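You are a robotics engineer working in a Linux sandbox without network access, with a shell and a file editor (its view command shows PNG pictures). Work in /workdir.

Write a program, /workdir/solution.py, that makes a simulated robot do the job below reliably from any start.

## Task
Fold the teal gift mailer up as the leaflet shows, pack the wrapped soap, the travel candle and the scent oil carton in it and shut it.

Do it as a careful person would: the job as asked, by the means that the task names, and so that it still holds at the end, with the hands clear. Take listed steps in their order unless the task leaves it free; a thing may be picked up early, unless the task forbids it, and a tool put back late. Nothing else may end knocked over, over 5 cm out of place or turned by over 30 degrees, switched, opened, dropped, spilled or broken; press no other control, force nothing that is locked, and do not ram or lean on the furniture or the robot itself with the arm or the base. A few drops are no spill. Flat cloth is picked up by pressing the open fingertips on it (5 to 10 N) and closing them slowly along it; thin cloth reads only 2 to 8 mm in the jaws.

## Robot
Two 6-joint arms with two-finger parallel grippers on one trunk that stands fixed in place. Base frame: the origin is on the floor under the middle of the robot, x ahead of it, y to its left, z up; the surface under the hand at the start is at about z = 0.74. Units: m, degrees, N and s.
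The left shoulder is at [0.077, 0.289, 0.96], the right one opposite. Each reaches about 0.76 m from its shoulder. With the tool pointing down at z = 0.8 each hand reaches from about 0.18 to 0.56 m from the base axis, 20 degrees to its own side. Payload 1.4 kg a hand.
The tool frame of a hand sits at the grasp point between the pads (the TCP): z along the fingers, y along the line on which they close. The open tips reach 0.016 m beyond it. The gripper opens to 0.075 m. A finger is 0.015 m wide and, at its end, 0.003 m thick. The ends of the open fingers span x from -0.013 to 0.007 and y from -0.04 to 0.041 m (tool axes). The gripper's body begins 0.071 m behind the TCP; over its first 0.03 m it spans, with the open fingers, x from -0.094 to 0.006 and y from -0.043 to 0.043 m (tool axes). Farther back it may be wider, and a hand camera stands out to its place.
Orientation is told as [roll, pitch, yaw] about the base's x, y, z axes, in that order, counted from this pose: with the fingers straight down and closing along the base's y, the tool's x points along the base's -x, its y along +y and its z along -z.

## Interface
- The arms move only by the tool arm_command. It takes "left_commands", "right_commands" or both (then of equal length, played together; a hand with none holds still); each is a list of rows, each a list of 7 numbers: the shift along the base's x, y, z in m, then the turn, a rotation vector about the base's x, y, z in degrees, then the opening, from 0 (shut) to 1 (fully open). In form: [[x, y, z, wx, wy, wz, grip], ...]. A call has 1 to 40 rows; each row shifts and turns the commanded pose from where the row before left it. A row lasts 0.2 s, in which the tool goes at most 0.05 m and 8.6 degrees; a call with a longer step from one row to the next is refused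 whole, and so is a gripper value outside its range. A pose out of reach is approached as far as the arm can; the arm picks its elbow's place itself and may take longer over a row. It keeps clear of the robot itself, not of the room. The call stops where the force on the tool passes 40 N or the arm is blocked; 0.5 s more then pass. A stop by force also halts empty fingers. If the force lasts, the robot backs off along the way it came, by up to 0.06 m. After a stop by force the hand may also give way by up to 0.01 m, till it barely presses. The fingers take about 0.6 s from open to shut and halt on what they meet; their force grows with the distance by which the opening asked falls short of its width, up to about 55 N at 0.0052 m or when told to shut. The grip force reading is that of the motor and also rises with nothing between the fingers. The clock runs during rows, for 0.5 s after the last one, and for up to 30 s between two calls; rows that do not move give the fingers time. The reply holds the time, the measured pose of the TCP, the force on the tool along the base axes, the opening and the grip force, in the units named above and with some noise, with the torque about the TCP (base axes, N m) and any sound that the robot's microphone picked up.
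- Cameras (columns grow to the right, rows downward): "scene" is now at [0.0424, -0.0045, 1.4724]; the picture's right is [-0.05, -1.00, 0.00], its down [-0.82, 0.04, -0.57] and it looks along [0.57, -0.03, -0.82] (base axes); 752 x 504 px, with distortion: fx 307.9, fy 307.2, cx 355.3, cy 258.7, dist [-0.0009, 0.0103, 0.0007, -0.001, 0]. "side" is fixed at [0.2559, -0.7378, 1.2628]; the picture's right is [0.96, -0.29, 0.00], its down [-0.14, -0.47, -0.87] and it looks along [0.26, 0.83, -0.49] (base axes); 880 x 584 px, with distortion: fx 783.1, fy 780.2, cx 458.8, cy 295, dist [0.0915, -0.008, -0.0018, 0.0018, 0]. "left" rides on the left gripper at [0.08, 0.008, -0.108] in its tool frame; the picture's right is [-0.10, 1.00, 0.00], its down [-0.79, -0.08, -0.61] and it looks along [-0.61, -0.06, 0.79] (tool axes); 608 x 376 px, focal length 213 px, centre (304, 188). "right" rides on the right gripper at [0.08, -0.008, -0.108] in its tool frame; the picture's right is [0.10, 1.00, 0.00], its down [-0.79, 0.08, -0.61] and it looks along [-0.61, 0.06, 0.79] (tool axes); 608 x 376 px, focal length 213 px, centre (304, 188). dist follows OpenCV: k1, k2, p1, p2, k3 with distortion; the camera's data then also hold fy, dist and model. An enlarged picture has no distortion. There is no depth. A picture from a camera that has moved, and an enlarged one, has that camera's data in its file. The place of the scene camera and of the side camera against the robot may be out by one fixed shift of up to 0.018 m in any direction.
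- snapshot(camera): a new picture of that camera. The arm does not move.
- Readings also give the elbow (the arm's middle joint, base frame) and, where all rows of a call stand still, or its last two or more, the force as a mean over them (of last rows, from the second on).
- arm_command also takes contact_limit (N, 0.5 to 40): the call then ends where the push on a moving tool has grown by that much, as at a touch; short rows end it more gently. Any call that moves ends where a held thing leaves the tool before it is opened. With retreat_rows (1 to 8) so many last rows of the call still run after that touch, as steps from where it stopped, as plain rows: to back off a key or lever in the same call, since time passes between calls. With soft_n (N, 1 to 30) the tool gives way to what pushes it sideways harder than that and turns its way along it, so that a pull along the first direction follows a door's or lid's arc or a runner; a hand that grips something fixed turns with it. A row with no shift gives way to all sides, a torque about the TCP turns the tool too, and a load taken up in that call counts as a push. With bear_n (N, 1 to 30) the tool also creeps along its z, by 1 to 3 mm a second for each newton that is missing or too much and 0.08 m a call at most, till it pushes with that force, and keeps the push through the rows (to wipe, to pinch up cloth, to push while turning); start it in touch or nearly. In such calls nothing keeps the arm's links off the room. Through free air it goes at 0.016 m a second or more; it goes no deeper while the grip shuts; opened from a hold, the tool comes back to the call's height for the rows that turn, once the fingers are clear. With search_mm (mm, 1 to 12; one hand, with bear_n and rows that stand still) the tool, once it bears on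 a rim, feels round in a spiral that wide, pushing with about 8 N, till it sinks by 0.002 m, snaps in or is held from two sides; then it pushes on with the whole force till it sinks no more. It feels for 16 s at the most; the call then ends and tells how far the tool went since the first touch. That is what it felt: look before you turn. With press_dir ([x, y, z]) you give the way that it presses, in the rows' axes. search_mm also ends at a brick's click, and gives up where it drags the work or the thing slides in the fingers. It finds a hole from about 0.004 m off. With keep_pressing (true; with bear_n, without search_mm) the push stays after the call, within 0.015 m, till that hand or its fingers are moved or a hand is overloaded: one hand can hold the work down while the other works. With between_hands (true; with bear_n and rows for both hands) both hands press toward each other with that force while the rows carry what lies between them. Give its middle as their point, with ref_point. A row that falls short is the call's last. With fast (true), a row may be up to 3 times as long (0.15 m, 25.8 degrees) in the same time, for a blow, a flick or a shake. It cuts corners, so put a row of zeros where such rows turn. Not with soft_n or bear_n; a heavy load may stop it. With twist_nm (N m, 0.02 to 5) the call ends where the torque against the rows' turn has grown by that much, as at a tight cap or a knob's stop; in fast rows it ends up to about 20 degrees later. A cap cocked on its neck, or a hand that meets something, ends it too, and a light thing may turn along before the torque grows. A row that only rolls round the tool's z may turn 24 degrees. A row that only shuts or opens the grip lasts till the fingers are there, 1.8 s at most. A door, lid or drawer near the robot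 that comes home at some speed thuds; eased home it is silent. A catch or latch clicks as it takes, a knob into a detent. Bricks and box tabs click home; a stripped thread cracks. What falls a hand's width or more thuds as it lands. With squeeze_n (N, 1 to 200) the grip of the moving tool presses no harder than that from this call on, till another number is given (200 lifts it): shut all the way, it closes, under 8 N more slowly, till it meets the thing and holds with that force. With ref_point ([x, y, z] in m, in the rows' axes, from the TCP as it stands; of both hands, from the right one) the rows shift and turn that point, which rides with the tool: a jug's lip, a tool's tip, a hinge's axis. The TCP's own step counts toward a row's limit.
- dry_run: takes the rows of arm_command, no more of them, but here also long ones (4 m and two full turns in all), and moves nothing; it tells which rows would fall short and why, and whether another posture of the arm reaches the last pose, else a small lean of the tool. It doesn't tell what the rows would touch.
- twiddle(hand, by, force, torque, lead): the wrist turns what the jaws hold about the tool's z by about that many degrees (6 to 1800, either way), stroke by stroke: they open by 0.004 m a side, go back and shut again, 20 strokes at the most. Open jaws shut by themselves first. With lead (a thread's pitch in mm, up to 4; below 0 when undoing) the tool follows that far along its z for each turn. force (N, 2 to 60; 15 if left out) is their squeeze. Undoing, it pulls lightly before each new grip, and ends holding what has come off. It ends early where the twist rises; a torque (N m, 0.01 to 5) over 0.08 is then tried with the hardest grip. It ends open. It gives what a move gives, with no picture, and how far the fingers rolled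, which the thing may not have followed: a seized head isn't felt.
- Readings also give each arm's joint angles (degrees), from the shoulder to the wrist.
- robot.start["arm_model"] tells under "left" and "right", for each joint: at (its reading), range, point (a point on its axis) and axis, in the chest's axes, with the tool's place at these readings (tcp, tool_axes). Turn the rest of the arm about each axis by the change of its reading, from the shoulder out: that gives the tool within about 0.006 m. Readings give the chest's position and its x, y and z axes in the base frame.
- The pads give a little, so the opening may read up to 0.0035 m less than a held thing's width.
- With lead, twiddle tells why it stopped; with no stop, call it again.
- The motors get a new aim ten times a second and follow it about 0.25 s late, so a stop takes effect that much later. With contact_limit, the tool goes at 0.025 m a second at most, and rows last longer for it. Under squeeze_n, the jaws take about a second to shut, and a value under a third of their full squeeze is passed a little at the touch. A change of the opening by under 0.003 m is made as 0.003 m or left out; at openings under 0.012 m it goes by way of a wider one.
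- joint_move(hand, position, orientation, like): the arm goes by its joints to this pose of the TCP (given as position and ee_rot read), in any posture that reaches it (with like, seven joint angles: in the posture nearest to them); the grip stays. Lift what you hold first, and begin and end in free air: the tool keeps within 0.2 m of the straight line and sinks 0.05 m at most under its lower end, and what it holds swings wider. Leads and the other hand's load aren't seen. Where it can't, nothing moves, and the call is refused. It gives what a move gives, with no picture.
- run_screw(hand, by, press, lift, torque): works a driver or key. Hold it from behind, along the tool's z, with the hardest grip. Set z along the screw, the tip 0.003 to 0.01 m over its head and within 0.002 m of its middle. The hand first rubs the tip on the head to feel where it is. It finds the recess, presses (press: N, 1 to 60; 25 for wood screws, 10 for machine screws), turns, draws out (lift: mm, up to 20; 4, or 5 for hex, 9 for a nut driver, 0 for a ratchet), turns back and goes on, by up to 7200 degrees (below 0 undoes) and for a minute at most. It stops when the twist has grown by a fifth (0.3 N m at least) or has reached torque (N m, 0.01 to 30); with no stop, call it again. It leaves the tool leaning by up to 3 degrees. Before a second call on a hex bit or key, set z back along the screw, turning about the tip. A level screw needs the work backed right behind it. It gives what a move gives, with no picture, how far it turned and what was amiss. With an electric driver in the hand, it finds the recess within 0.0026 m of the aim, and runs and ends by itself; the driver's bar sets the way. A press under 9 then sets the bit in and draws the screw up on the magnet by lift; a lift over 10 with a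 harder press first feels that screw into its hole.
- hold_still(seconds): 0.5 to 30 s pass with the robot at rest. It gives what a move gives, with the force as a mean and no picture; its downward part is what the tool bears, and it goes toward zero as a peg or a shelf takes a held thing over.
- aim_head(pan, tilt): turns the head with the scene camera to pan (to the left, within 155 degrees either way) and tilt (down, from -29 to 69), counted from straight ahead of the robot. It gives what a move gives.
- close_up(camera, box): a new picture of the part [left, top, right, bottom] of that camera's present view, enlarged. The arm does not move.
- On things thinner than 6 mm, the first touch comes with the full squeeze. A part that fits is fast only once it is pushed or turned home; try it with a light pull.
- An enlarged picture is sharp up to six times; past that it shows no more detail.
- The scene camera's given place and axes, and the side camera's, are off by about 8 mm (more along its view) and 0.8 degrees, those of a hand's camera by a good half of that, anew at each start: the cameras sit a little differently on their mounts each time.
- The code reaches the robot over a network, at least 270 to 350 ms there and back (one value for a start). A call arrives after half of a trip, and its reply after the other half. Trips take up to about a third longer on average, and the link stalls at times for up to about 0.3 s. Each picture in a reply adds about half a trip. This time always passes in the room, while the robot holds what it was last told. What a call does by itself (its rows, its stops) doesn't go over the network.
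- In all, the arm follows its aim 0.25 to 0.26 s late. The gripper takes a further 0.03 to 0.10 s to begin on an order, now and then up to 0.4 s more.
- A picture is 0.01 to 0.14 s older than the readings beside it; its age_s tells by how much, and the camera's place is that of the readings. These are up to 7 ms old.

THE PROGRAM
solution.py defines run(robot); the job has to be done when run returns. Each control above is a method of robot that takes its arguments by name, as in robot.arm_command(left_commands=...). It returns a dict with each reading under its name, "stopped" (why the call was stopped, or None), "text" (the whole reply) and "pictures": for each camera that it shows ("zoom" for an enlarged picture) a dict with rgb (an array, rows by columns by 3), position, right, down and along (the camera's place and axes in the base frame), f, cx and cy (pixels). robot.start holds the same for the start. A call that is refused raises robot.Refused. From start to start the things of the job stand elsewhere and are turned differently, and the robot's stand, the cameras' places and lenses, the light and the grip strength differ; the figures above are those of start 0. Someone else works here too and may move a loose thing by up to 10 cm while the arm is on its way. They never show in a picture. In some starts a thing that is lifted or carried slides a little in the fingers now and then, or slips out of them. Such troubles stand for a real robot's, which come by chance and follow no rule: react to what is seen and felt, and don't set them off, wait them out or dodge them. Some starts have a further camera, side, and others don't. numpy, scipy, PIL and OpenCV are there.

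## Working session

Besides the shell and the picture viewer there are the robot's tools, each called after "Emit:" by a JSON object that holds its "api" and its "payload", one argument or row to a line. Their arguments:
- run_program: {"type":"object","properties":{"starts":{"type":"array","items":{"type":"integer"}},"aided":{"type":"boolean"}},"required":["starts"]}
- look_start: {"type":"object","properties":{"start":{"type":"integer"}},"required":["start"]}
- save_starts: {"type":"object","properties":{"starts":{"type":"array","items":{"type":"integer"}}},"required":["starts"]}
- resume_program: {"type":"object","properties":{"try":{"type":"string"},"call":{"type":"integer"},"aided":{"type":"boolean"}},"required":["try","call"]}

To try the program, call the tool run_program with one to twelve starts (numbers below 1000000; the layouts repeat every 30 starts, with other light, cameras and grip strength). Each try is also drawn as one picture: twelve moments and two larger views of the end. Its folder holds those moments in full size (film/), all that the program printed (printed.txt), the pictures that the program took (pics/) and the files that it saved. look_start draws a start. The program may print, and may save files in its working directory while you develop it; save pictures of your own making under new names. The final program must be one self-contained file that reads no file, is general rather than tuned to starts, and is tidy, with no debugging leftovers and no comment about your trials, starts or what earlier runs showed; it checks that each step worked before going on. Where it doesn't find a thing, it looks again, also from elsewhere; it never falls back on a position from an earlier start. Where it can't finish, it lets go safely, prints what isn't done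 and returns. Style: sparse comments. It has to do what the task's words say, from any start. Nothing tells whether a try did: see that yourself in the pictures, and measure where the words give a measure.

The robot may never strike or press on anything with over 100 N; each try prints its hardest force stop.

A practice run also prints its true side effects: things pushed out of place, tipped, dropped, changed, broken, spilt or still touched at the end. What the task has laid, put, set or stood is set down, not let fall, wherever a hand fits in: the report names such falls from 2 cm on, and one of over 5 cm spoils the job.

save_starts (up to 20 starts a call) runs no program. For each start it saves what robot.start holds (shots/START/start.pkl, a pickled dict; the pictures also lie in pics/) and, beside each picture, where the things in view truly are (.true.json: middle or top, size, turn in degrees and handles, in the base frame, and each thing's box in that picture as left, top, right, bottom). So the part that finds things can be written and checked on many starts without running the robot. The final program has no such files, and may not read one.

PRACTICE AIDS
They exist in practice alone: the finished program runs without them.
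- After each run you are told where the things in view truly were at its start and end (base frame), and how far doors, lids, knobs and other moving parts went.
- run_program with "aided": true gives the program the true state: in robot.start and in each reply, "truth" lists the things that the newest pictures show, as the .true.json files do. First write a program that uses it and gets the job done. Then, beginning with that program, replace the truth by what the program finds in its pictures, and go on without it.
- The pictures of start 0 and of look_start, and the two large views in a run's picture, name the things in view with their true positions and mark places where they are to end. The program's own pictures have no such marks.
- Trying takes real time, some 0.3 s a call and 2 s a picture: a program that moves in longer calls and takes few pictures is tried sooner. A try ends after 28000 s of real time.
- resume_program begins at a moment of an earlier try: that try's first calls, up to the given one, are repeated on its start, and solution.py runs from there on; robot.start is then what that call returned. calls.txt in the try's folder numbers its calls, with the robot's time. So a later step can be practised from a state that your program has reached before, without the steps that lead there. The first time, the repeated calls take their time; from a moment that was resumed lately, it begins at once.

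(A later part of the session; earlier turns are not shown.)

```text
truly, at the start (base frame, m): teal gift mailer middle [0.455, 0.121, 0.741], turned -61.0 degrees; wrapped soap middle [0.646, -0.224, 0.759], turned 114.0 degrees; teal gift mailer inside top [0.459, 0.123, 0.743], turned -61.0 degrees; travel candle middle [0.56, -0.252, 0.761], turned 111.0 degrees; scent oil carton middle [0.483, -0.288, 0.761], turned 106.0 degrees; teal gift mailer left front ear middle [0.33, 0.182, 0.741], turned to -0.0 degrees (shut 90.0, open 0.0); teal gift mailer front wall middle [0.384, 0.082, 0.741], turned to 0.0 degrees (shut 90.0, open 0.0); teal gift mailer left outer wall middle [0.397, 0.227, 0.741], turned to -0.0 degrees (shut 90.0, open 0.0); teal gift mailer left wall top middle [0.382, 0.254, 0.741], turned to 0.0 degrees (shut 90.0, open 0.0); teal gift mailer left inner wall middle [0.367, 0.281, 0.741], turned to 0.0 degrees (shut 90.0, open 0.0); teal gift mailer right front ear middle [0.44, -0.017, 0.741], turned to -0.0 degrees (shut 90.0, open 0.0); teal gift mailer left back ear middle [0.471, 0.259, 0.741], turned to 0.0 degrees (shut 90.0, open 0.0); teal gift mailer back wall middle [0.527, 0.161, 0.741], turned to -0.0 degrees (shut 90.0, open 0.0); teal gift mailer right outer wall middle [0.514, 0.015, 0.741], turned to -0.0 degrees (shut 90.0, open 0.0); gift goods board middle [0.562, -0.256, 0.744], turned 111.0 degrees; teal gift mailer right wall top middle [0.529, -0.012, 0.741], turned to 0.0 degrees (shut 90.0, open 0.0)
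truly, at the end (base frame, m): teal gift mailer middle [0.429, 0.087, 0.741], turned -89.0 degrees; wrapped soap middle [0.43, 0.043, 0.753], turned -179.0 degrees; teal gift mailer inside top [0.433, 0.087, 0.743], turned -89.0 degrees; travel candle middle [0.442, 0.099, 0.755], turned 106.0 degrees; scent oil carton middle [0.427, 0.143, 0.755], turned -180.0 degrees; teal gift mailer left front ear middle [0.397, 0.177, 0.768], turned to 89.5 degrees (shut 90.0, open 0.0); teal gift mailer left wall top middle [0.428, 0.177, 0.796], turned to 92.3 degrees (shut 90.0, open 0.0); teal gift mailer left outer wall middle [0.428, 0.181, 0.769], turned to 89.5 degrees (shut 90.0, open 0.0); teal gift mailer left inner wall middle [0.428, 0.174, 0.769], turned to 87.0 degrees (shut 90.0, open 0.0); teal gift mailer left lid wing middle [0.429, 0.167, 0.774], turned to 97.4 degrees (shut 90.0, open 0.0); teal gift mailer left back ear middle [0.458, 0.178, 0.767], turned to 89.5 degrees (shut 90.0, open 0.0); gift goods board middle [0.562, -0.256, 0.744], turned 111.0 degrees; teal gift mailer front wall middle [0.374, 0.087, 0.769], turned to 89.3 degrees (shut 90.0, open 0.0); teal gift mailer tuck flap middle [0.377, 0.087, 0.768], turned to 88.0 degrees (shut 90.0, open 0.0); teal gift mailer lid middle [0.429, 0.087, 0.794], turned to 91.5 degrees (shut 90.0, open 0.0)
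truly, parts that move: teal gift mailer left front ear turns from 90 (shut) to 0 (open) degrees: -0 at the start, -38.8 to 151.6 on the way, 89.5 at the end; teal gift mailer front wall turns from 90 (shut) to 0 (open) degrees: 0 at the start, 0 to 150.1 on the way, 89.3 at the end; teal gift mailer left outer wall turns from 90 (shut) to 0 (open) degrees: -0 at the start, -0.3 to 90.5 on the way, 89.5 at the end; teal gift mailer left wall top turns from 90 (shut) to 0 (open) degrees: 0 at the start, 0 to 98.2 on the way, 92.3 at the end; teal gift mailer left inner wall turns from 90 (shut) to 0 (open) degrees: 0 at the start, 0 to 110.2 on the way, 87 at the end; teal gift mailer right front ear turns from 90 (shut) to 0 (open) degrees: -0 at the start, -38.8 to 170.6 on the way, 89.5 at the end; teal gift mailer left back ear turns from 90 (shut) to 0 (open) degrees: 0 at the start, -26.5 to 171 on the way, 89.5 at the end; teal gift mailer back wall turns from 90 (shut) to 0 (open) degrees: -0 at the start, -0 to 148.4 on the way, 91.1 at the end
lid=-0 Lto=94 | [425.  85.   0.] 
  tuck 2.5 r:[115. -27. 142.] F[ 4.5  1.7 -2.5] | back=85 lid=-32 tuck=118 | [425.  85.   0.] 
  eased r:[ 77. -23. 163.] F[-1.9 -1.1  0.8] | back=89 lid=-15 tuck=64 | [425.  85.   0.] 
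  look 377 [421.6  91.4   1.1] 0.78/317 lid=-13 tuck=64 | off [-3.4  6.4  1.1] Lto 80!=93 Lin 100!=86
== fold_wing-1 call 377 t=823
  peak r:[ 72. -49. 107.] F[ 1.6  0.2 -1. ] l:[-14.  89.  37.] F[ -1.3   0.6 -11.9] | lid=-22 Rwi=172 | [425.  87.   0.] 
  look 408 [421.8  93.1   1.3] 0.68/294 Rwi=92 | off [-4.2  6.1  1.3] Lto 80!=92 Lin 100!=87
== fold_wing1 call 408 t=875
  peak l:[ 74.  50. 108.] F[ 1.6 -2.  -2.4] r:[-19. -88.  40.] F[ -0.   -0.1 -14.7] | lid=-24 Lto=92 Lwi=172 Rto=84 Rwi=92 | [426.  87.   0.] 
  look 442 [421.3  93.8   0.8] 0.70/282 Lwi=96 | off [-3.7  6.8  0.8] Lto 80!=92 Lin 100!=87
== crease_lid1 call 442 t=930
  landed 3.7 r:[-13. -84.  62.] F[ 0.2  0.  -0.9] | lid=-14 Lwi=98 |  
  landed 0.9 r:[-14. -87.  63.] F[ 0.4  0.  -1.1] |  |  
  bearing r:[-14. -88.  60.] F[ -1.1  -1.8 -19.9] | Rto=95 Rin=85 |  
  look 465 [421.5  93.6   0.7] 0.55/167 lid=37 tuck=-5 | off [-3.5  6.6  0.7] tuck -5!=64 Lto 80!=92 Lin 100!=87
  lid 37.6 65.3
== tuck_in1 call 469 t=982
  landed 4.0 r:[ -9. -85.  62.] F[-0.4 -0.6 -0.3] | back=91 lid=36 |  
  landed 0.9 r:[-11. -89.  63.] F[ 0.1 -0.2 -0.9] | Rto=94 |  
  bearing r:[-11. -89.  61.] F[ -1.2  -1.9 -19.6] | Rou=90 |  
  stage 1.8 l:[-21. -22. 102.] F[ 2.5  0.5 -0.7] | back=90 lid=52 tuck=118 | [425.  87.   0.] 
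   hidden 0.0
  stage 3.3 l:[-24. -23.  84.] F[ 1.   1.3 -0.7] | lid=64 tuck=121 | [425.  87.   0.] 
   hidden 0.0
  stage 2.1 l:[-26. -24.  73.] F[ 0.2  1.1 -1.3] | lid=71 tuck=116 | [425.  87.   0.] 
   hidden 0.0
  ! 498 arm_command stopped in row 2 (left hand): the held thing left the tool; the commanded pose is now the measured one []
  over l:[-41. -19.  70.] F[-1.8  1.2 -0.4] r:[-10. -87.  64.] F[-0.2 -0.7 -1.5] | back=91 lid=83 tuck=96 Rou=90 | [429.  87.   1.] 
  over l:[-41. -18.  75.] F[-1.1  0.6 -1.3] | lid=86 tuck=94 | [429.  87.   1.] 
  pressed 3.1 l:[-41. -20.  67.] F[ -0.7  -1.2 -18.7] r:[ -33. -118.  108.] F[-0.7 -1.   1.1] | lid=92 tuck=88 | [429.  87.   1.] 
  look 508 [424.5  93.5   1.5] 0.57/169 lid=90 tuck=88 | off [-4.5  6.5  0.5] Lto 80!=92 Lin 100!=87
  lid 87.3 88
The mailer is folded, packed and shut.
== end call 512 t=1043
END front=89 back=91 lid=92 tuck=88 Lfrea=90 Lbaea=90 Lou=90 Lto=92 Lin=87 Lwi=97 Rfrea=90 Rbaea=90 Rou=90 Rto=94 Rin=86 Rwi=92

start 195: the program ran to its end; ended at 1106 s after 521 calls; force stops 0; side effects: none; picture: runs/099_start195/film.png
truly, at the start (base frame, m): teal gift mailer middle [0.451, 0.076, 0.741], turned -51.0 degrees; wrapped soap middle [0.499, -0.248, 0.759], turned -85.0 degrees; teal gift mailer inside top [0.454, 0.078, 0.743], turned -51.0 degrees; travel candle middle [0.589, -0.248, 0.761], turned -88.0 degrees; scent oil carton middle [0.673, -0.238, 0.761], turned -93.0 degrees; teal gift mailer left front ear middle [0.317, 0.113, 0.741], turned to -0.0 degrees (shut 90.0, open 0.0); teal gift mailer left outer wall middle [0.374, 0.169, 0.741], turned to -0.0 degrees (shut 90.0, open 0.0); teal gift mailer left wall top middle [0.355, 0.193, 0.741], turned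 to 0.0 degrees (shut 90.0, open 0.0); teal gift mailer front wall middle [0.388, 0.024, 0.741], turned to 0.0 degrees (shut 90.0, open 0.0); teal gift mailer left inner wall middle [0.336, 0.217, 0.741], turned to 0.0 degrees (shut 90.0, open 0.0); teal gift mailer left back ear middle [0.441, 0.214, 0.741], turned to 0.0 degrees (shut 90.0, open 0.0); teal gift mailer back wall middle [0.514, 0.127, 0.741], turned to -0.0 degrees (shut 90.0, open 0.0); teal gift mailer right front ear middle [0.461, -0.063, 0.741], turned to -0.0 degrees (shut 90.0, open 0.0); teal gift mailer right outer wall middle [0.527, -0.018, 0.741], turned to -0.0 degrees (shut 90.0, open 0.0); teal gift mailer left lid wing middle [0.512, 0.257, 0.741], turned to 0.0 degrees (shut 90.0, open 0.0); teal gift mailer lid middle [0.576, 0.178, 0.741], turned to -0.0 degrees (shut 90.0, open 0.0)
truly, at the end (base frame, m): teal gift mailer middle [0.422, 0.099, 0.741], turned -87.0 degrees; wrapped soap middle [0.425, 0.057, 0.753], turned 4.0 degrees; teal gift mailer inside top [0.426, 0.099, 0.743], turned -87.0 degrees; travel candle middle [0.437, 0.112, 0.755], turned -91.0 degrees; scent oil carton middle [0.419, 0.156, 0.755], turned -174.0 degrees; teal gift mailer left wall top middle [0.416, 0.189, 0.796], turned to 93.5 degrees (shut 90.0, open 0.0); teal gift mailer left front ear middle [0.386, 0.187, 0.768], turned to 89.5 degrees (shut 90.0, open 0.0); teal gift mailer left outer wall middle [0.416, 0.192, 0.769], turned to 89.5 degrees (shut 90.0, open 0.0); teal gift mailer left inner wall middle [0.417, 0.185, 0.769], turned to 85.8 degrees (shut 90.0, open 0.0); teal gift mailer left lid wing middle [0.417, 0.179, 0.774], turned to 92.7 degrees (shut 90.0, open 0.0); teal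 gift mailer left back ear middle [0.446, 0.19, 0.767], turned to 89.5 degrees (shut 90.0, open 0.0); teal gift mailer front wall middle [0.367, 0.095, 0.769], turned to 89.1 degrees (shut 90.0, open 0.0); teal gift mailer tuck flap middle [0.37, 0.095, 0.768], turned to 88.3 degrees (shut 90.0, open 0.0); teal gift mailer lid middle [0.422, 0.099, 0.794], turned to 91.2 degrees (shut 90.0, open 0.0); gift goods board middle [0.589, -0.244, 0.744], turned -88.0 degrees; teal gift mailer back wall middle [0.475, 0.102, 0.769], turned to 91.3 degrees (shut 90.0, open 0.0)
truly, parts that move: teal gift mailer left front ear turns from 90 (shut) to 0 (open) degrees: -0 at the start, -40.2 to 151.9 on the way, 89.5 at the end; teal gift mailer left outer wall turns from 90 (shut) to 0 (open) degrees: -0 at the start, -0.4 to 90.5 on the way, 89.5 at the end; teal gift mailer left wall top turns from 90 (shut) to 0 (open) degrees: 0 at the start, 0 to 98.2 on the way, 93.5 at the end; teal gift mailer front wall turns from 90 (shut) to 0 (open) degrees: 0 at the start, 0 to 150.5 on the way, 89.1 at the end; teal gift mailer left inner wall turns from 90 (shut) to 0 (open) degrees: 0 at the start, -0.1 to 100.2 on the way, 85.8 at the end; teal gift mailer left back ear turns from 90 (shut) to 0 (open) degrees: 0 at the start, -26.9 to 172 on the way, 89.5 at the end; teal gift mailer back wall turns from 90 (shut) to 0 (open) degrees: -0 at the start, -0 to 148.6 on the way, 91.3 at the end; teal gift mailer right front ear turns from 90 (shut) to 0 (open) degrees: -0 at the start, -40.2 to 169.4 on the way, 89.5 at the end
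7. -24. 171.] F[-0.8 -1.2  0.6] l:[-14.  86.  61.] F[ -0.5   1.2 -20.6] |  | [421.  96.   3.] 
  tuck 2.3 r:[116. -27. 141.] F[ 3.8  1.6 -2.8] | back=85 lid=-35 tuck=122 | [422.  96.   3.] 
  eased r:[ 78. -23. 165.] F[-2.5 -2.2  0.5] | back=89 lid=-16 tuck=66 | [422.  96.   3.] 
  look 391 [415.7 105.2   2.8] 0.77/313 lid=-14 tuck=65 | off [-6.3  9.2 -0.2] Lto 80!=95 Lin 100!=85
== fold_wing-1 call 391 t=883
  peak r:[ 74. -48. 107.] F[-1.4 -1.1  0.1] l:[-14.  87.  38.] F[ -0.3   0.6 -13.7] | lid=-26 Rwi=172 | [421.  96.   3.] 
  look 424 [415.4 104.9   3.3] 0.77/339 Rwi=97 | off [-5.6  8.9  0.3] Lto 80!=94 Lin 100!=86
== fold_wing1 call 424 t=938
  peak l:[ 75.  52. 107.] F[ 3.6 -2.3 -2.7] r:[-19. -86.  40.] F[  0.   -0.2 -15. ] | Lto=94 Lwi=172 Rwi=98 | [421.  98.   3.] 
  look 454 [415.4 107.4   3.2] 0.77/341 Lwi=91 | off [-5.6  9.4  0.2] Lto 80!=94 Lin 100!=86
== crease_lid1 call 454 t=990
  landed 3.8 r:[-10. -84.  64.] F[ 0.4  0.5 -1.3] | lid=-16 Lwi=93 |  
  landed 2.4 r:[-10. -86.  64.] F[-0.  -0.2 -0.5] |  |  
  landed 1.1 r:[-11. -87.  64.] F[ 0.  -0.4 -0.2] | Rin=96 |  
  bearing r:[-10. -87.  63.] F[ -1.   -1.8 -19.7] | Rto=95 Rin=86 |  
  look 479 [415.7 107.7   3.2] 0.63/180 lid=40 tuck=-11 | off [-6.3  9.7  0.2] lid 40!=35 tuck -11!=66 Lto 80!=94 Lin 100!=86
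  lid 36.6 67.9
== tuck_in1 call 483 t=1046
  landed 2.3 r:[ -8. -87.  61.] F[-0.7 -0.5  0.1] | back=91 lid=35 |  
  landed 0.9 r:[-11. -89.  61.] F[-0.1 -0.  -0.2] |  |  
  bearing r:[-10. -89.  62.] F[ -1.   -1.1 -20.1] |  |  
  stage 2.5 l:[-21. -21. 101.] F[ 2.3  0.3 -0.7] | back=90 lid=50 tuck=118 | [422.  99.   3.] 
   hidden 0.0
  stage 2.9 l:[-24. -23.  83.] F[ 0.8  1.3 -0. ] | lid=61 tuck=122 | [422.  99.   3.] 
   hidden 0.0
  stage 3.4 l:[-25. -23.  74.] F[ 0.2  0.5 -2.1] | back=91 lid=67 tuck=119 | [422.  99.   3.] 
   hidden 0.0
  over l:[-39. -22.  72.] F[-2.6  2.5  1. ] r:[-10. -89.  61.] F[ -1.   -1.1 -20.2] | lid=79 tuck=99 | [422.  99.   3.] 
  over l:[-39. -21.  74.] F[-1.5  2.   0.3] | lid=84 tuck=96 Rto=94 | [422.  99.   3.] 
  pressed 0.8 l:[-40. -22.  65.] F[ -1.1   0.6 -15.9] r:[ -33. -120.  101.] F[-1.6 -2.   3.2] | lid=91 tuck=88 | [422.  99.   3.] 
  look 517 [415.2 107.5   3.2] 0.57/166 lid=90 tuck=88 | off [-6.8  8.5  0.2] back 88!=91 Lto 80!=94 Lin 100!=86
  lid 86.8 88
The mailer is folded, packed and shut.
== end call 521 t=1106
END front=89 back=91 lid=91 tuck=88 Lfrea=90 Lbaea=90 Lou=90 Lto=94 Lin=86 Lwi=93 Rfrea=90 Rbaea=90 Rou=90 Rto=94 Rin=86 Rwi=98

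start 198: the program ran to its end; ended at 1115 s after 518 calls; force stops 0; side effects: none; picture: runs/099_start198/film.png
truly, at the start (base frame, m): teal gift mailer middle [0.465, 0.105, 0.741], turned -91.0 degrees; wrapped soap middle [0.487, -0.183, 0.759], turned -82.0 degrees; teal gift mailer inside top [0.469, 0.105, 0.743], turned -91.0 degrees; travel candle middle [0.577, -0.18, 0.761], turned -85.0 degrees; scent oil carton middle [0.661, -0.167, 0.761], turned -90.0 degrees; teal gift mailer front wall middle [0.384, 0.106, 0.741], turned to 0.0 degrees (shut 90.0, open 0.0); teal gift mailer left front ear middle [0.386, 0.219, 0.741], turned to -0.0 degrees (shut 90.0, open 0.0); teal gift mailer right front ear middle [0.383, -0.008, 0.741], turned to -0.0 degrees (shut 90.0, open 0.0); teal gift mailer left outer wall middle [0.466, 0.226, 0.741], turned to -0.0 degrees (shut 90.0, open 0.0); teal gift mailer right outer wall middle [0.463, -0.016, 0.741], turned to -0.0 degrees (shut 90.0, open 0.0); teal gift mailer left wall top middle [0.467, 0.257, 0.741], turned to 0.0 degrees (shut 90.0, open 0.0); teal gift mailer right wall top middle [0.463, -0.047, 0.741], turned to 0.0 degrees (shut 90.0, open 0.0); teal gift mailer back wall middle [0.546, 0.104, 0.741], turned to -0.0 degrees (shut 90.0, open 0.0); teal gift mailer left inner wall middle [0.467, 0.287, 0.741], turned to 0.0 degrees (shut 90.0, open 0.0); teal gift mailer right inner wall middle [0.462, -0.077, 0.741], turned to 0.0 degrees (shut 90.0, open 0.0); teal gift mailer left back ear middle [0.547, 0.217, 0.741], turned to 0.0 degrees (shut 90.0, open 0.0)
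truly, at the end (base frame, m): teal gift mailer middle [0.433, 0.11, 0.741], turned -81.0 degrees; wrapped soap middle [0.437, 0.067, 0.753], turned -169.0 degrees; teal gift mailer inside top [0.437, 0.111, 0.743], turned -81.0 degrees; travel candle middle [0.449, 0.127, 0.755], turned -86.0 degrees; scent oil carton middle [0.427, 0.166, 0.755], turned -168.0 degrees; teal gift mailer left wall top middle [0.42, 0.199, 0.796], turned to 91.0 degrees (shut 90.0, open 0.0); teal gift mailer left front ear middle [0.39, 0.195, 0.768], turned to 89.5 degrees (shut 90.0, open 0.0); teal gift mailer left outer wall middle [0.419, 0.203, 0.769], turned to 89.5 degrees (shut 90.0, open 0.0); teal gift mailer left inner wall middle [0.42, 0.196, 0.769], turned to 88.2 degrees (shut 90.0, open 0.0); teal gift mailer left lid wing middle [0.422, 0.19, 0.774], turned to 92.8 degrees (shut 90.0, open 0.0); teal gift mailer left back ear middle [0.449, 0.204, 0.767], turned to 89.5 degrees (shut 90.0, open 0.0); teal gift mailer front wall middle [0.38, 0.102, 0.769], turned to 89.2 degrees (shut 90.0, open 0.0); teal gift mailer tuck flap middle [0.383, 0.103, 0.768], turned to 88.3 degrees (shut 90.0, open 0.0); teal gift mailer lid middle [0.434, 0.11, 0.794], turned to 91.3 degrees (shut 90.0, open 0.0); gift goods board middle [0.575, -0.176, 0.744], turned -85.0 degrees
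truly, parts that move: teal gift mailer front wall turns from 90 (shut) to 0 (open) degrees: 0 at the start, 0 to 149.7 on the way, 89.2 at the end; teal gift mailer left front ear turns from 90 (shut) to 0 (open) degrees: -0 at the start, -37.5 to 151.2 on the way, 89.5 at the end; teal gift mailer right front ear turns from 90 (shut) to 0 (open) degrees: -0 at the start, -37.5 to 165.7 on the way, 89.5 at the end; teal gift mailer left outer wall turns from 90 (shut) to 0 (open) degrees: -0 at the start, -0.4 to 90.5 on the way, 89.5 at the end; teal gift mailer right outer wall turns from 90 (shut) to 0 (open) degrees: -0 at the start, -0.1 to 90.5 on the way, 89.5 at the end; teal gift mailer left wall top turns from 90 (shut) to 0 (open) degrees: 0 at the start, 0 to 98.8 on the way, 91 at the end; teal gift mailer right wall top turns from 90 (shut) to 0 (open) degrees: 0 at the start, -0.1 to 98.2 on the way, 93.7 at the end; teal gift mailer back wall turns from 90 (shut) to 0 (open) degrees: -0 at the start, -0 to 151.1 on the way, 91.3 at the end
.  87.  60.] F[ -0.5   0.5 -21.1] | Lto=92 |  
  astride 2.4 r:[ 53. -24. 170.] F[-1.1 -0.6  0.1] l:[-13.  87.  61.] F[ -0.3   0.2 -21.4] | tuck=54 Lin=88 | [435. 109.   9.] 
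  tuck 2.4 r:[115. -27. 142.] F[ 4.   0.9 -2.6] | back=85 lid=-34 tuck=122 | [435. 109.   9.] 
  eased r:[ 80. -25. 165.] F[-2.8 -1.   0.7] | back=89 lid=-17 tuck=68 | [435. 109.   9.] 
  look 382 [437.7  96.8   8. ] 0.79/321 lid=-14 tuck=66 | off [  3.7 -13.2  -1. ] Lto 80!=92 Lin 100!=88
== fold_wing-1 call 382 t=876
  peak r:[ 74. -50. 106.] F[ 0.5  0.2 -1.9] l:[-13.  90.  38.] F[ -1.1   0.4 -12.8] | lid=-26 tuck=67 Rwi=172 | [434. 110.   9.] 
  look 416 [437.3  97.1   8.1] 0.79/336 Rwi=96 | off [  3.3 -12.9  -0.9] Lto 80!=91 Lin 100!=88
== fold_wing1 call 416 t=935
  peak l:[ 75.  51. 106.] F[ 1.6 -1.1 -1.8] r:[-20. -89.  40.] F[  0.1  -0.1 -15. ] | Lto=91 Lwi=172 Rwi=98 | [434. 110.   9.] 
  look 446 [436.9  97.5   7.8] 0.77/329 Lwi=92 | off [  3.9 -12.5  -1.2] Lto 80!=91 Lin 100!=88
== crease_lid1 call 446 t=991
  landed 2.5 r:[-12. -86.  65.] F[ 0.6  0.8 -1.6] | lid=-16 Lwi=93 |  
  landed 3.2 r:[-11. -85.  65.] F[ 0.2 -0.1 -0.9] |  |  
  landed 0.9 r:[-11. -87.  65.] F[ 0.1 -0.3 -0.8] |  |  
  bearing r:[ -9. -88.  65.] F[ -0.8  -1.1 -20.9] | Rto=95 Rin=85 |  
  look 470 [437.1  97.6   7.9] 0.71/225 lid=36 | off [  4.1 -12.4  -1.1] lid 36!=32 Lto 80!=91 Lin 100!=88
  lid 31.9 71.3
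== tuck_in1 call 474 t=1046
  landed 1.9 r:[-10. -88.  61.] F[ 0.   0.1 -0.3] | back=91 lid=32 |  
  bearing r:[ -8. -88.  62.] F[ -0.9  -0.6 -20.3] |  |  
  stage 3.9 l:[-19. -23. 103.] F[ 1.3  1.6 -0.5] | back=90 lid=48 tuck=119 | [433. 110.   9.] 
   hidden 0.0
  stage 4.7 l:[-23. -23.  85.] F[-0.6  1.8 -1.7] | lid=60 tuck=122 | [434. 110.   9.] 
   hidden 0.0
  stage 2.7 l:[-25. -23.  73.] F[-0.5  1.4 -1.8] | lid=67 tuck=117 | [434. 110.   9.] 
   hidden 0.0
  over l:[-32. -23.  77.] F[-2.   1.4 -1.6] r:[ -8. -88.  61.] F[ -0.9  -0.6 -20.4] | back=91 lid=76 tuck=100 | [434. 110.   9.] 
  over l:[-38. -19.  75.] F[-1.6  1.1 -1.6] | lid=83 tuck=96 | [433. 110.   9.] 
  pressed 1.8 l:[-38. -20.  66.] F[ -1.2  -0.4 -17.5] r:[ -33. -120.  100.] F[-1.4 -1.6  2.2] | lid=91 tuck=88 | [433. 110.   9.] 
  look 514 [436.4  97.4   7.8] 0.58/169 lid=90 tuck=88 | off [  3.4 -12.6  -1.2] Lto 80!=91 Lin 100!=88
  lid 87.2 88
The mailer is folded, packed and shut.
== end call 518 t=1115
END front=89 back=91 lid=91 tuck=88 Lfrea=90 Lbaea=90 Lou=90 Lto=91 Lin=88 Lwi=93 Rfrea=90 Rbaea=90 Rou=90 Rto=94 Rin=86 Rwi=98

start 199: the program ran to its end; ended at 1052 s after 499 calls; force stops 0; side effects: none; picture: runs/099_start199/film.png
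truly, at the start (base frame, m): teal gift mailer middle [0.44, 0.225, 0.741], turned -78.0 degrees; wrapped soap middle [0.534, -0.101, 0.759], turned 95.0 degrees; teal gift mailer inside top [0.443, 0.226, 0.743], turned -78.0 degrees; travel candle middle [0.444, -0.1, 0.761], turned 92.0 degrees; scent oil carton middle [0.359, -0.109, 0.761], turned 87.0 degrees; teal gift mailer left front ear middle [0.337, 0.318, 0.741], turned to -0.0 degrees (shut 90.0, open 0.0); teal gift mailer front wall middle [0.36, 0.207, 0.741], turned to 0.0 degrees (shut 90.0, open 0.0); teal gift mailer left outer wall middle [0.413, 0.343, 0.741], turned to -0.0 degrees (shut 90.0, open 0.0); teal gift mailer left wall top middle [0.407, 0.373, 0.741], turned to 0.0 degrees (shut 90.0, open 0.0); teal gift mailer left inner wall middle [0.4, 0.403, 0.741], turned to 0.0 degrees (shut 90.0, open 0.0); teal gift mailer left back ear middle [0.493, 0.353, 0.741], turned to 0.0 degrees (shut 90.0, open 0.0); teal gift mailer back wall middle [0.519, 0.243, 0.741], turned to -0.0 degrees (shut 90.0, open 0.0); teal gift mailer right front ear middle [0.386, 0.097, 0.741], turned to -0.0 degrees (shut 90.0, open 0.0); teal gift mailer right outer wall middle [0.466, 0.107, 0.741], turned to -0.0 degrees (shut 90.0, open 0.0); teal gift mailer left lid wing middle [0.576, 0.36, 0.741], turned to 0.0 degrees (shut 90.0, open 0.0); teal gift mailer right wall top middle [0.472, 0.077, 0.741], turned to 0.0 degrees (shut 90.0, open 0.0)
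truly, at the end (base frame, m): teal gift mailer middle [0.418, 0.092, 0.741], turned -87.0 degrees; wrapped soap middle [0.419, 0.046, 0.753], turned 3.0 degrees; teal gift mailer inside top [0.422, 0.092, 0.743], turned -87.0 degrees; travel candle middle [0.435, 0.104, 0.755], turned 66.0 degrees; scent oil carton middle [0.417, 0.145, 0.755], turned 5.0 degrees; teal gift mailer left front ear middle [0.382, 0.181, 0.768], turned to 89.5 degrees (shut 90.0, open 0.0); teal gift mailer left wall top middle [0.413, 0.182, 0.796], turned to 92.3 degrees (shut 90.0, open 0.0); teal gift mailer left outer wall middle [0.413, 0.186, 0.769], turned to 89.5 degrees (shut 90.0, open 0.0); teal gift mailer left inner wall middle [0.413, 0.178, 0.769], turned to 86.9 degrees (shut 90.0, open 0.0); teal gift mailer left lid wing middle [0.414, 0.173, 0.774], turned to 93.9 degrees (shut 90.0, open 0.0); teal gift mailer left back ear middle [0.443, 0.184, 0.767], turned to 89.5 degrees (shut 90.0, open 0.0); teal gift mailer front wall middle [0.363, 0.089, 0.769], turned to 89.1 degrees (shut 90.0, open 0.0); teal gift mailer tuck flap middle [0.366, 0.089, 0.768], turned to 88.4 degrees (shut 90.0, open 0.0); teal gift mailer lid middle [0.418, 0.092, 0.794], turned to 91.2 degrees (shut 90.0, open 0.0); gift goods board middle [0.444, -0.104, 0.744], turned 92.0 degrees
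truly, parts that move: teal gift mailer left front ear turns from 90 (shut) to 0 (open) degrees: -0 at the start, -44 to 152.3 on the way, 89.5 at the end; teal gift mailer front wall turns from 90 (shut) to 0 (open) degrees: 0 at the start, 0 to 151.5 on the way, 89.1 at the end; teal gift mailer left outer wall turns from 90 (shut) to 0 (open) degrees: -0 at the start, -0.4 to 90.5 on the way, 89.5 at the end; teal gift mailer left wall top turns from 90 (shut) to 0 (open) degrees: 0 at the start, 0 to 98.8 on the way, 92.3 at the end; teal gift mailer left inner wall turns from 90 (shut) to 0 (open) degrees: 0 at the start, 0 to 107.9 on the way, 86.9 at the end; teal gift mailer left back ear turns from 90 (shut) to 0 (open) degrees: 0 at the start, -27.1 to 172 on the way, 89.5 at the end; teal gift mailer back wall turns from 90 (shut) to 0 (open) degrees: -0 at the start, -0 to 148.7 on the way, 91.3 at the end; teal gift mailer right front ear turns from 90 (shut) to 0 (open) degrees: -0 at the start, -44 to 164.1 on the way, 89.5 at the end
[-15.  86.  61.] F[ -0.3   1.  -20.8] | Lto=94 Lin=86 |  
  astride 2.3 r:[ 57. -25. 170.] F[-0.5 -0.7  0.8] l:[-15.  86.  61.] F[ -0.3   1.  -20.7] | lid=-0 | [417.  94.   2.] 
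  tuck 2.3 r:[116. -28. 139.] F[ 4.3  2.  -2.5] | back=85 lid=-34 tuck=121 | [417.  94.   2.] 
  eased r:[ 77. -25. 164.] F[-1.3 -0.6  0.2] | back=89 lid=-16 tuck=66 | [417.  94.   2.] 
  look 367 [430.1 106.5   2.2] 0.78/317 lid=-14 tuck=64 | off [13.1 12.5  0.2] Lto 80!=93 Lin 100!=86
== fold_wing-1 call 367 t=829
  peak r:[ 73. -50. 106.] F[ 1.9  0.7 -1. ] l:[-10.  88.  38.] F[ -0.8   0.3 -12.7] | lid=-23 Rwi=172 | [417.  95.   3.] 
  look 400 [430.  106.4   2.3] 0.69/297 Rwi=93 | off [13.  12.4 -0.7] Lto 80!=92 Lin 100!=87
== fold_wing1 call 400 t=884
  peak l:[ 72.  49. 106.] F[ 2.4 -0.9 -1.4] r:[-20. -88.  38.] F[ -0.1  -0.5 -13.9] | lid=-25 Lto=92 Lin=87 Lwi=172 Rwi=93 | [416.  93.   3.] 
  look 432 [429.3 105.5   2.5] 0.69/295 Lwi=93 | off [13.3 12.5 -0.5] Lto 80!=92 Lin 100!=87
== crease_lid1 call 432 t=939
  landed 1.4 r:[-12. -87.  61.] F[ 0.7  0.8 -1.7] | lid=-15 Lwi=94 |  
  bearing r:[-13. -84.  61.] F[ -0.8  -1.6 -20.4] | Rto=90 Rin=91 |  
  look 452 [429.  104.    2.1] 0.69/245 lid=36 | off [13.  12.   0.1] lid 36!=32 Lto 80!=92 Lin 100!=87
  lid 33.5 66.4
== tuck_in1 call 456 t=987
  landed 1.6 r:[-11. -88.  61.] F[ 0.2  0.4 -1.1] | back=91 lid=32 Rto=92 Rin=88 |  
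  bearing r:[-11. -86.  61.] F[ -1.   -1.8 -19.9] |  |  
  stage 3.4 l:[-20. -20. 102.] F[ 1.9  0.1 -1.3] | lid=50 tuck=119 | [416.  92.   2.] 
   hidden 0.0
  stage 5.0 l:[-22. -22.  85.] F[-0.9  0.6 -2. ] | lid=60 tuck=125 | [416.  92.   2.] 
   hidden 0.0
  stage 4.0 l:[-24. -21.  73.] F[-0.9  0.3 -1.8] | lid=68 tuck=120 | [416.  92.   2.] 
   hidden 0.0
  ! 485 arm_command stopped in row 3 (left hand): the held thing left the tool; the commanded pose is now the measured one []
  over l:[-39. -19.  71.] F[-1.5  0.7 -1. ] r:[-12. -86.  62.] F[ 0.3  0.1 -2.1] | lid=81 tuck=98 | [418.  92.   3.] 
  over l:[-39. -17.  74.] F[-1.3  0.6 -1.5] | lid=85 tuck=94 | [418.  92.   3.] 
  pressed 3.0 l:[-39. -19.  67.] F[ -1.   -1.  -18.3] r:[ -35. -118.  105.] F[-0.4 -0.6  0.7] | lid=91 tuck=88 | [418.  92.   3.] 
  look 495 [430.3 104.    2.7] 0.56/167 lid=90 tuck=88 | off [12.3 12.  -0.3] Lto 80!=92 Lin 100!=87
  lid 86.5 88
The mailer is folded, packed and shut.
== end call 499 t=1051
END front=89 back=91 lid=91 tuck=88 Lfrea=90 Lbaea=90 Lou=90 Lto=92 Lin=87 Lwi=94 Rfrea=90 Rbaea=90 Rou=90 Rto=92 Rin=88 Rwi=93

start 200: the program ran to its end; ended at 1176 s after 531 calls; force stops 0; side effects: none; picture: runs/099_start200/film.png
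truly, at the start (base frame, m): teal gift mailer middle [0.504, 0.196, 0.741], turned -102.0 degrees; wrapped soap middle [0.586, -0.151, 0.759], turned 107.0 degrees; teal gift mailer inside top [0.508, 0.195, 0.743], turned -102.0 degrees; travel candle middle [0.498, -0.168, 0.761], turned 104.0 degrees; scent oil carton middle [0.417, -0.195, 0.761], turned 99.0 degrees; teal gift mailer right front ear middle [0.403, 0.101, 0.741], turned to -0.0 degrees (shut 90.0, open 0.0); teal gift mailer front wall middle [0.425, 0.213, 0.741], turned to 0.0 degrees (shut 90.0, open 0.0); teal gift mailer right outer wall middle [0.48, 0.078, 0.741], turned to -0.0 degrees (shut 90.0, open 0.0); teal gift mailer right wall top middle [0.474, 0.047, 0.741], turned to 0.0 degrees (shut 90.0, open 0.0); teal gift mailer right inner wall middle [0.468, 0.018, 0.741], turned to 0.0 degrees (shut 90.0, open 0.0); teal gift mailer left front ear middle [0.449, 0.324, 0.741], turned to -0.0 degrees (shut 90.0, open 0.0); teal gift mailer right back ear middle [0.56, 0.069, 0.741], turned to 0.0 degrees (shut 90.0, open 0.0); teal gift mailer back wall middle [0.584, 0.18, 0.741], turned to -0.0 degrees (shut 90.0, open 0.0); teal gift mailer left outer wall middle [0.529, 0.315, 0.741], turned to -0.0 degrees (shut 90.0, open 0.0); teal gift mailer left wall top middle [0.535, 0.345, 0.741], turned to 0.0 degrees (shut 90.0, open 0.0); teal gift mailer right lid wing middle [0.643, 0.064, 0.741], turned to 0.0 degrees (shut 90.0, open 0.0)
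truly, at the end (base frame, m): teal gift mailer middle [0.419, 0.06, 0.741], turned -89.0 degrees; wrapped soap middle [0.427, 0.009, 0.753], turned -177.0 degrees; teal gift mailer inside top [0.423, 0.06, 0.743], turned -89.0 degrees; travel candle middle [0.437, 0.064, 0.755], turned 83.0 degrees; scent oil carton middle [0.416, 0.109, 0.755], turned 6.0 degrees; teal gift mailer left front ear middle [0.387, 0.15, 0.768], turned to 89.5 degrees (shut 90.0, open 0.0); teal gift mailer left wall top middle [0.418, 0.151, 0.796], turned to 93.3 degrees (shut 90.0, open 0.0); teal gift mailer left outer wall middle [0.417, 0.154, 0.769], turned to 89.5 degrees (shut 90.0, open 0.0); teal gift mailer left inner wall middle [0.418, 0.147, 0.769], turned to 85.9 degrees (shut 90.0, open 0.0); teal gift mailer left lid wing middle [0.418, 0.139, 0.774], turned to 99.6 degrees (shut 90.0, open 0.0); teal gift mailer left back ear middle [0.447, 0.151, 0.767], turned to 89.5 degrees (shut 90.0, open 0.0); gift goods board middle [0.499, -0.172, 0.744], turned 104.0 degrees; teal gift mailer front wall middle [0.365, 0.059, 0.769], turned to 89.2 degrees (shut 90.0, open 0.0); teal gift mailer tuck flap middle [0.368, 0.06, 0.768], turned to 88.2 degrees (shut 90.0, open 0.0); teal gift mailer right front ear middle [0.39, -0.03, 0.768], turned to 89.5 degrees (shut 90.0, open 0.0)
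truly, parts that move: teal gift mailer right front ear turns from 90 (shut) to 0 (open) degrees: -0 at the start, -37.9 to 168.5 on the way, 89.5 at the end; teal gift mailer front wall turns from 90 (shut) to 0 (open) degrees: 0 at the start, 0 to 149.8 on the way, 89.2 at the end; teal gift mailer right outer wall turns from 90 (shut) to 0 (open) degrees: -0 at the start, -0.1 to 90.5 on the way, 89.5 at the end; teal gift mailer right wall top turns from 90 (shut) to 0 (open) degrees: 0 at the start, 0 to 97.7 on the way, 88 at the end; teal gift mailer right inner wall turns from 90 (shut) to 0 (open) degrees: 0 at the start, 0 to 110.9 on the way, 91.3 at the end; teal gift mailer left front ear turns from 90 (shut) to 0 (open) degrees: -0 at the start, -37.9 to 153.1 on the way, 89.5 at the end; teal gift mailer right back ear turns from 90 (shut) to 0 (open) degrees: 0 at the start, -29 to 162 on the way, 89.5 at the end; teal gift mailer back wall turns from 90 (shut) to 0 (open) degrees: -0 at the start, -0 to 149.5 on the way, 91.2 at the end
u=90 |  
  bearing l:[-16.  86.  60.] F[ -2.    4.  -17.8] | Lou=90 Lto=95 Lin=85 |  
  astride 2.2 r:[ 56. -25. 171.] F[-0.5 -0.6  0.5] l:[-16.  86.  61.] F[ -2.    4.1 -17.6] | lid=-0 | [420.  61.   1.] 
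  tuck 2.4 r:[114. -27. 138.] F[ 6.   2.7 -2.8] | back=85 lid=-35 tuck=122 | [420.  61.   1.] 
  eased r:[ 78. -25. 163.] F[-3.1 -2.1  1.2] | back=89 lid=-17 tuck=67 | [420.  61.   1.] 
  look 397 [425.1  63.4   0.6] 0.76/309 lid=-15 tuck=65 | off [ 5.1  1.4 -0.4] Lto 80!=95 Lin 100!=85
== fold_wing-1 call 397 t=938
  peak r:[ 73. -50. 108.] F[ 1.4  2.  -2.3] l:[-15.  86.  35.] F[ -1.    0.9 -11.9] | lid=-25 tuck=66 Rwi=172 | [419.  62.   1.] 
  look 430 [424.5  62.8   0.4] 0.72/309 Rwi=95 | off [ 5.5  1.8 -0.6] Lto 80!=93 Lin 100!=86
== fold_wing1 call 430 t=996
  peak l:[ 72.  46. 105.] F[-0.8  0.3 -1.5] r:[-20. -88.  37.] F[ -1.   -0.7 -12.9] | Lto=93 Lwi=172 Rto=84 Rwi=96 | [419.  61.   1.] 
  look 464 [424.5  62.3   0.3] 0.67/293 Lwi=100 | off [ 5.5  1.3 -0.7] Lto 80!=93 Lin 100!=86 Rto 80!=84
== crease_lid1 call 464 t=1056
  landed 1.2 r:[-12. -87.  60.] F[ 0.3  0.5 -0.8] | lid=-15 Lwi=100 |  
  bearing r:[-13. -85.  59.] F[ -1.5  -2.2 -18.6] | Rto=86 Rin=94 |  
  look 488 [424.   62.2   0.4] 0.54/143 lid=76 | off [ 5.   1.2 -0.6] Lto 80!=93 Lin 100!=86 Rto 80!=88
  lid 39.3 66.9
== tuck_in1 call 492 t=1110
  landed 2.5 r:[-12. -87.  62.] F[ 0.8  0.9 -1.4] | back=91 lid=37 Rto=88 Rin=91 |  
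  landed 0.9 r:[-11. -89.  61.] F[ 0.3  0.2 -1. ] |  |  
  bearing r:[-11. -89.  60.] F[ -1.   -1.6 -19.9] |  |  
  stage 2.3 l:[-23. -24. 103.] F[ 1.9  1.6 -0.3] | back=90 lid=56 tuck=116 | [419.  61.   1.] 
   hidden 0.0
  stage 3.4 l:[-28. -25.  81.] F[-0.1  3.1  1.3] | lid=68 | [419.  61.   1.] 
   hidden 0.0
  stage 3.1 l:[-27. -24.  74.] F[ 1.5  0.6 -2.2] | lid=72 tuck=112 | [419.  61.   1.] 
   hidden 0.0
  over l:[-40. -23.  71.] F[-2.4  2.8  0.8] r:[-11. -89.  61.] F[ -1.   -1.5 -20.2] | back=91 lid=82 tuck=97 Rwi=95 | [419.  61.   1.] 
  over l:[-40. -23.  75.] F[-1.6  2.4 -0.1] | lid=85 tuck=94 | [419.  61.   1.] 
  pressed 4.5 l:[-41. -24.  68.] F[ -0.9   0.3 -17.3] r:[ -35. -119.  102.] F[-2. -3.  4.] | lid=91 tuck=88 | [419.  61.   1.] 
  look 527 [424.2  61.6   0.2] 0.57/166 lid=90 tuck=88 | off [ 5.2  1.6 -0.8] Lto 80!=93 Lin 100!=86 Rto 80!=88
  lid 88.6 88
The mailer is folded, packed and shut.
== end call 531 t=1175
END front=89 back=91 lid=91 tuck=88 Lfrea=90 Lbaea=90 Lou=90 Lto=93 Lin=86 Lwi=100 Rfrea=90 Rbaea=90 Rou=90 Rto=88 Rin=91 Rwi=95
```

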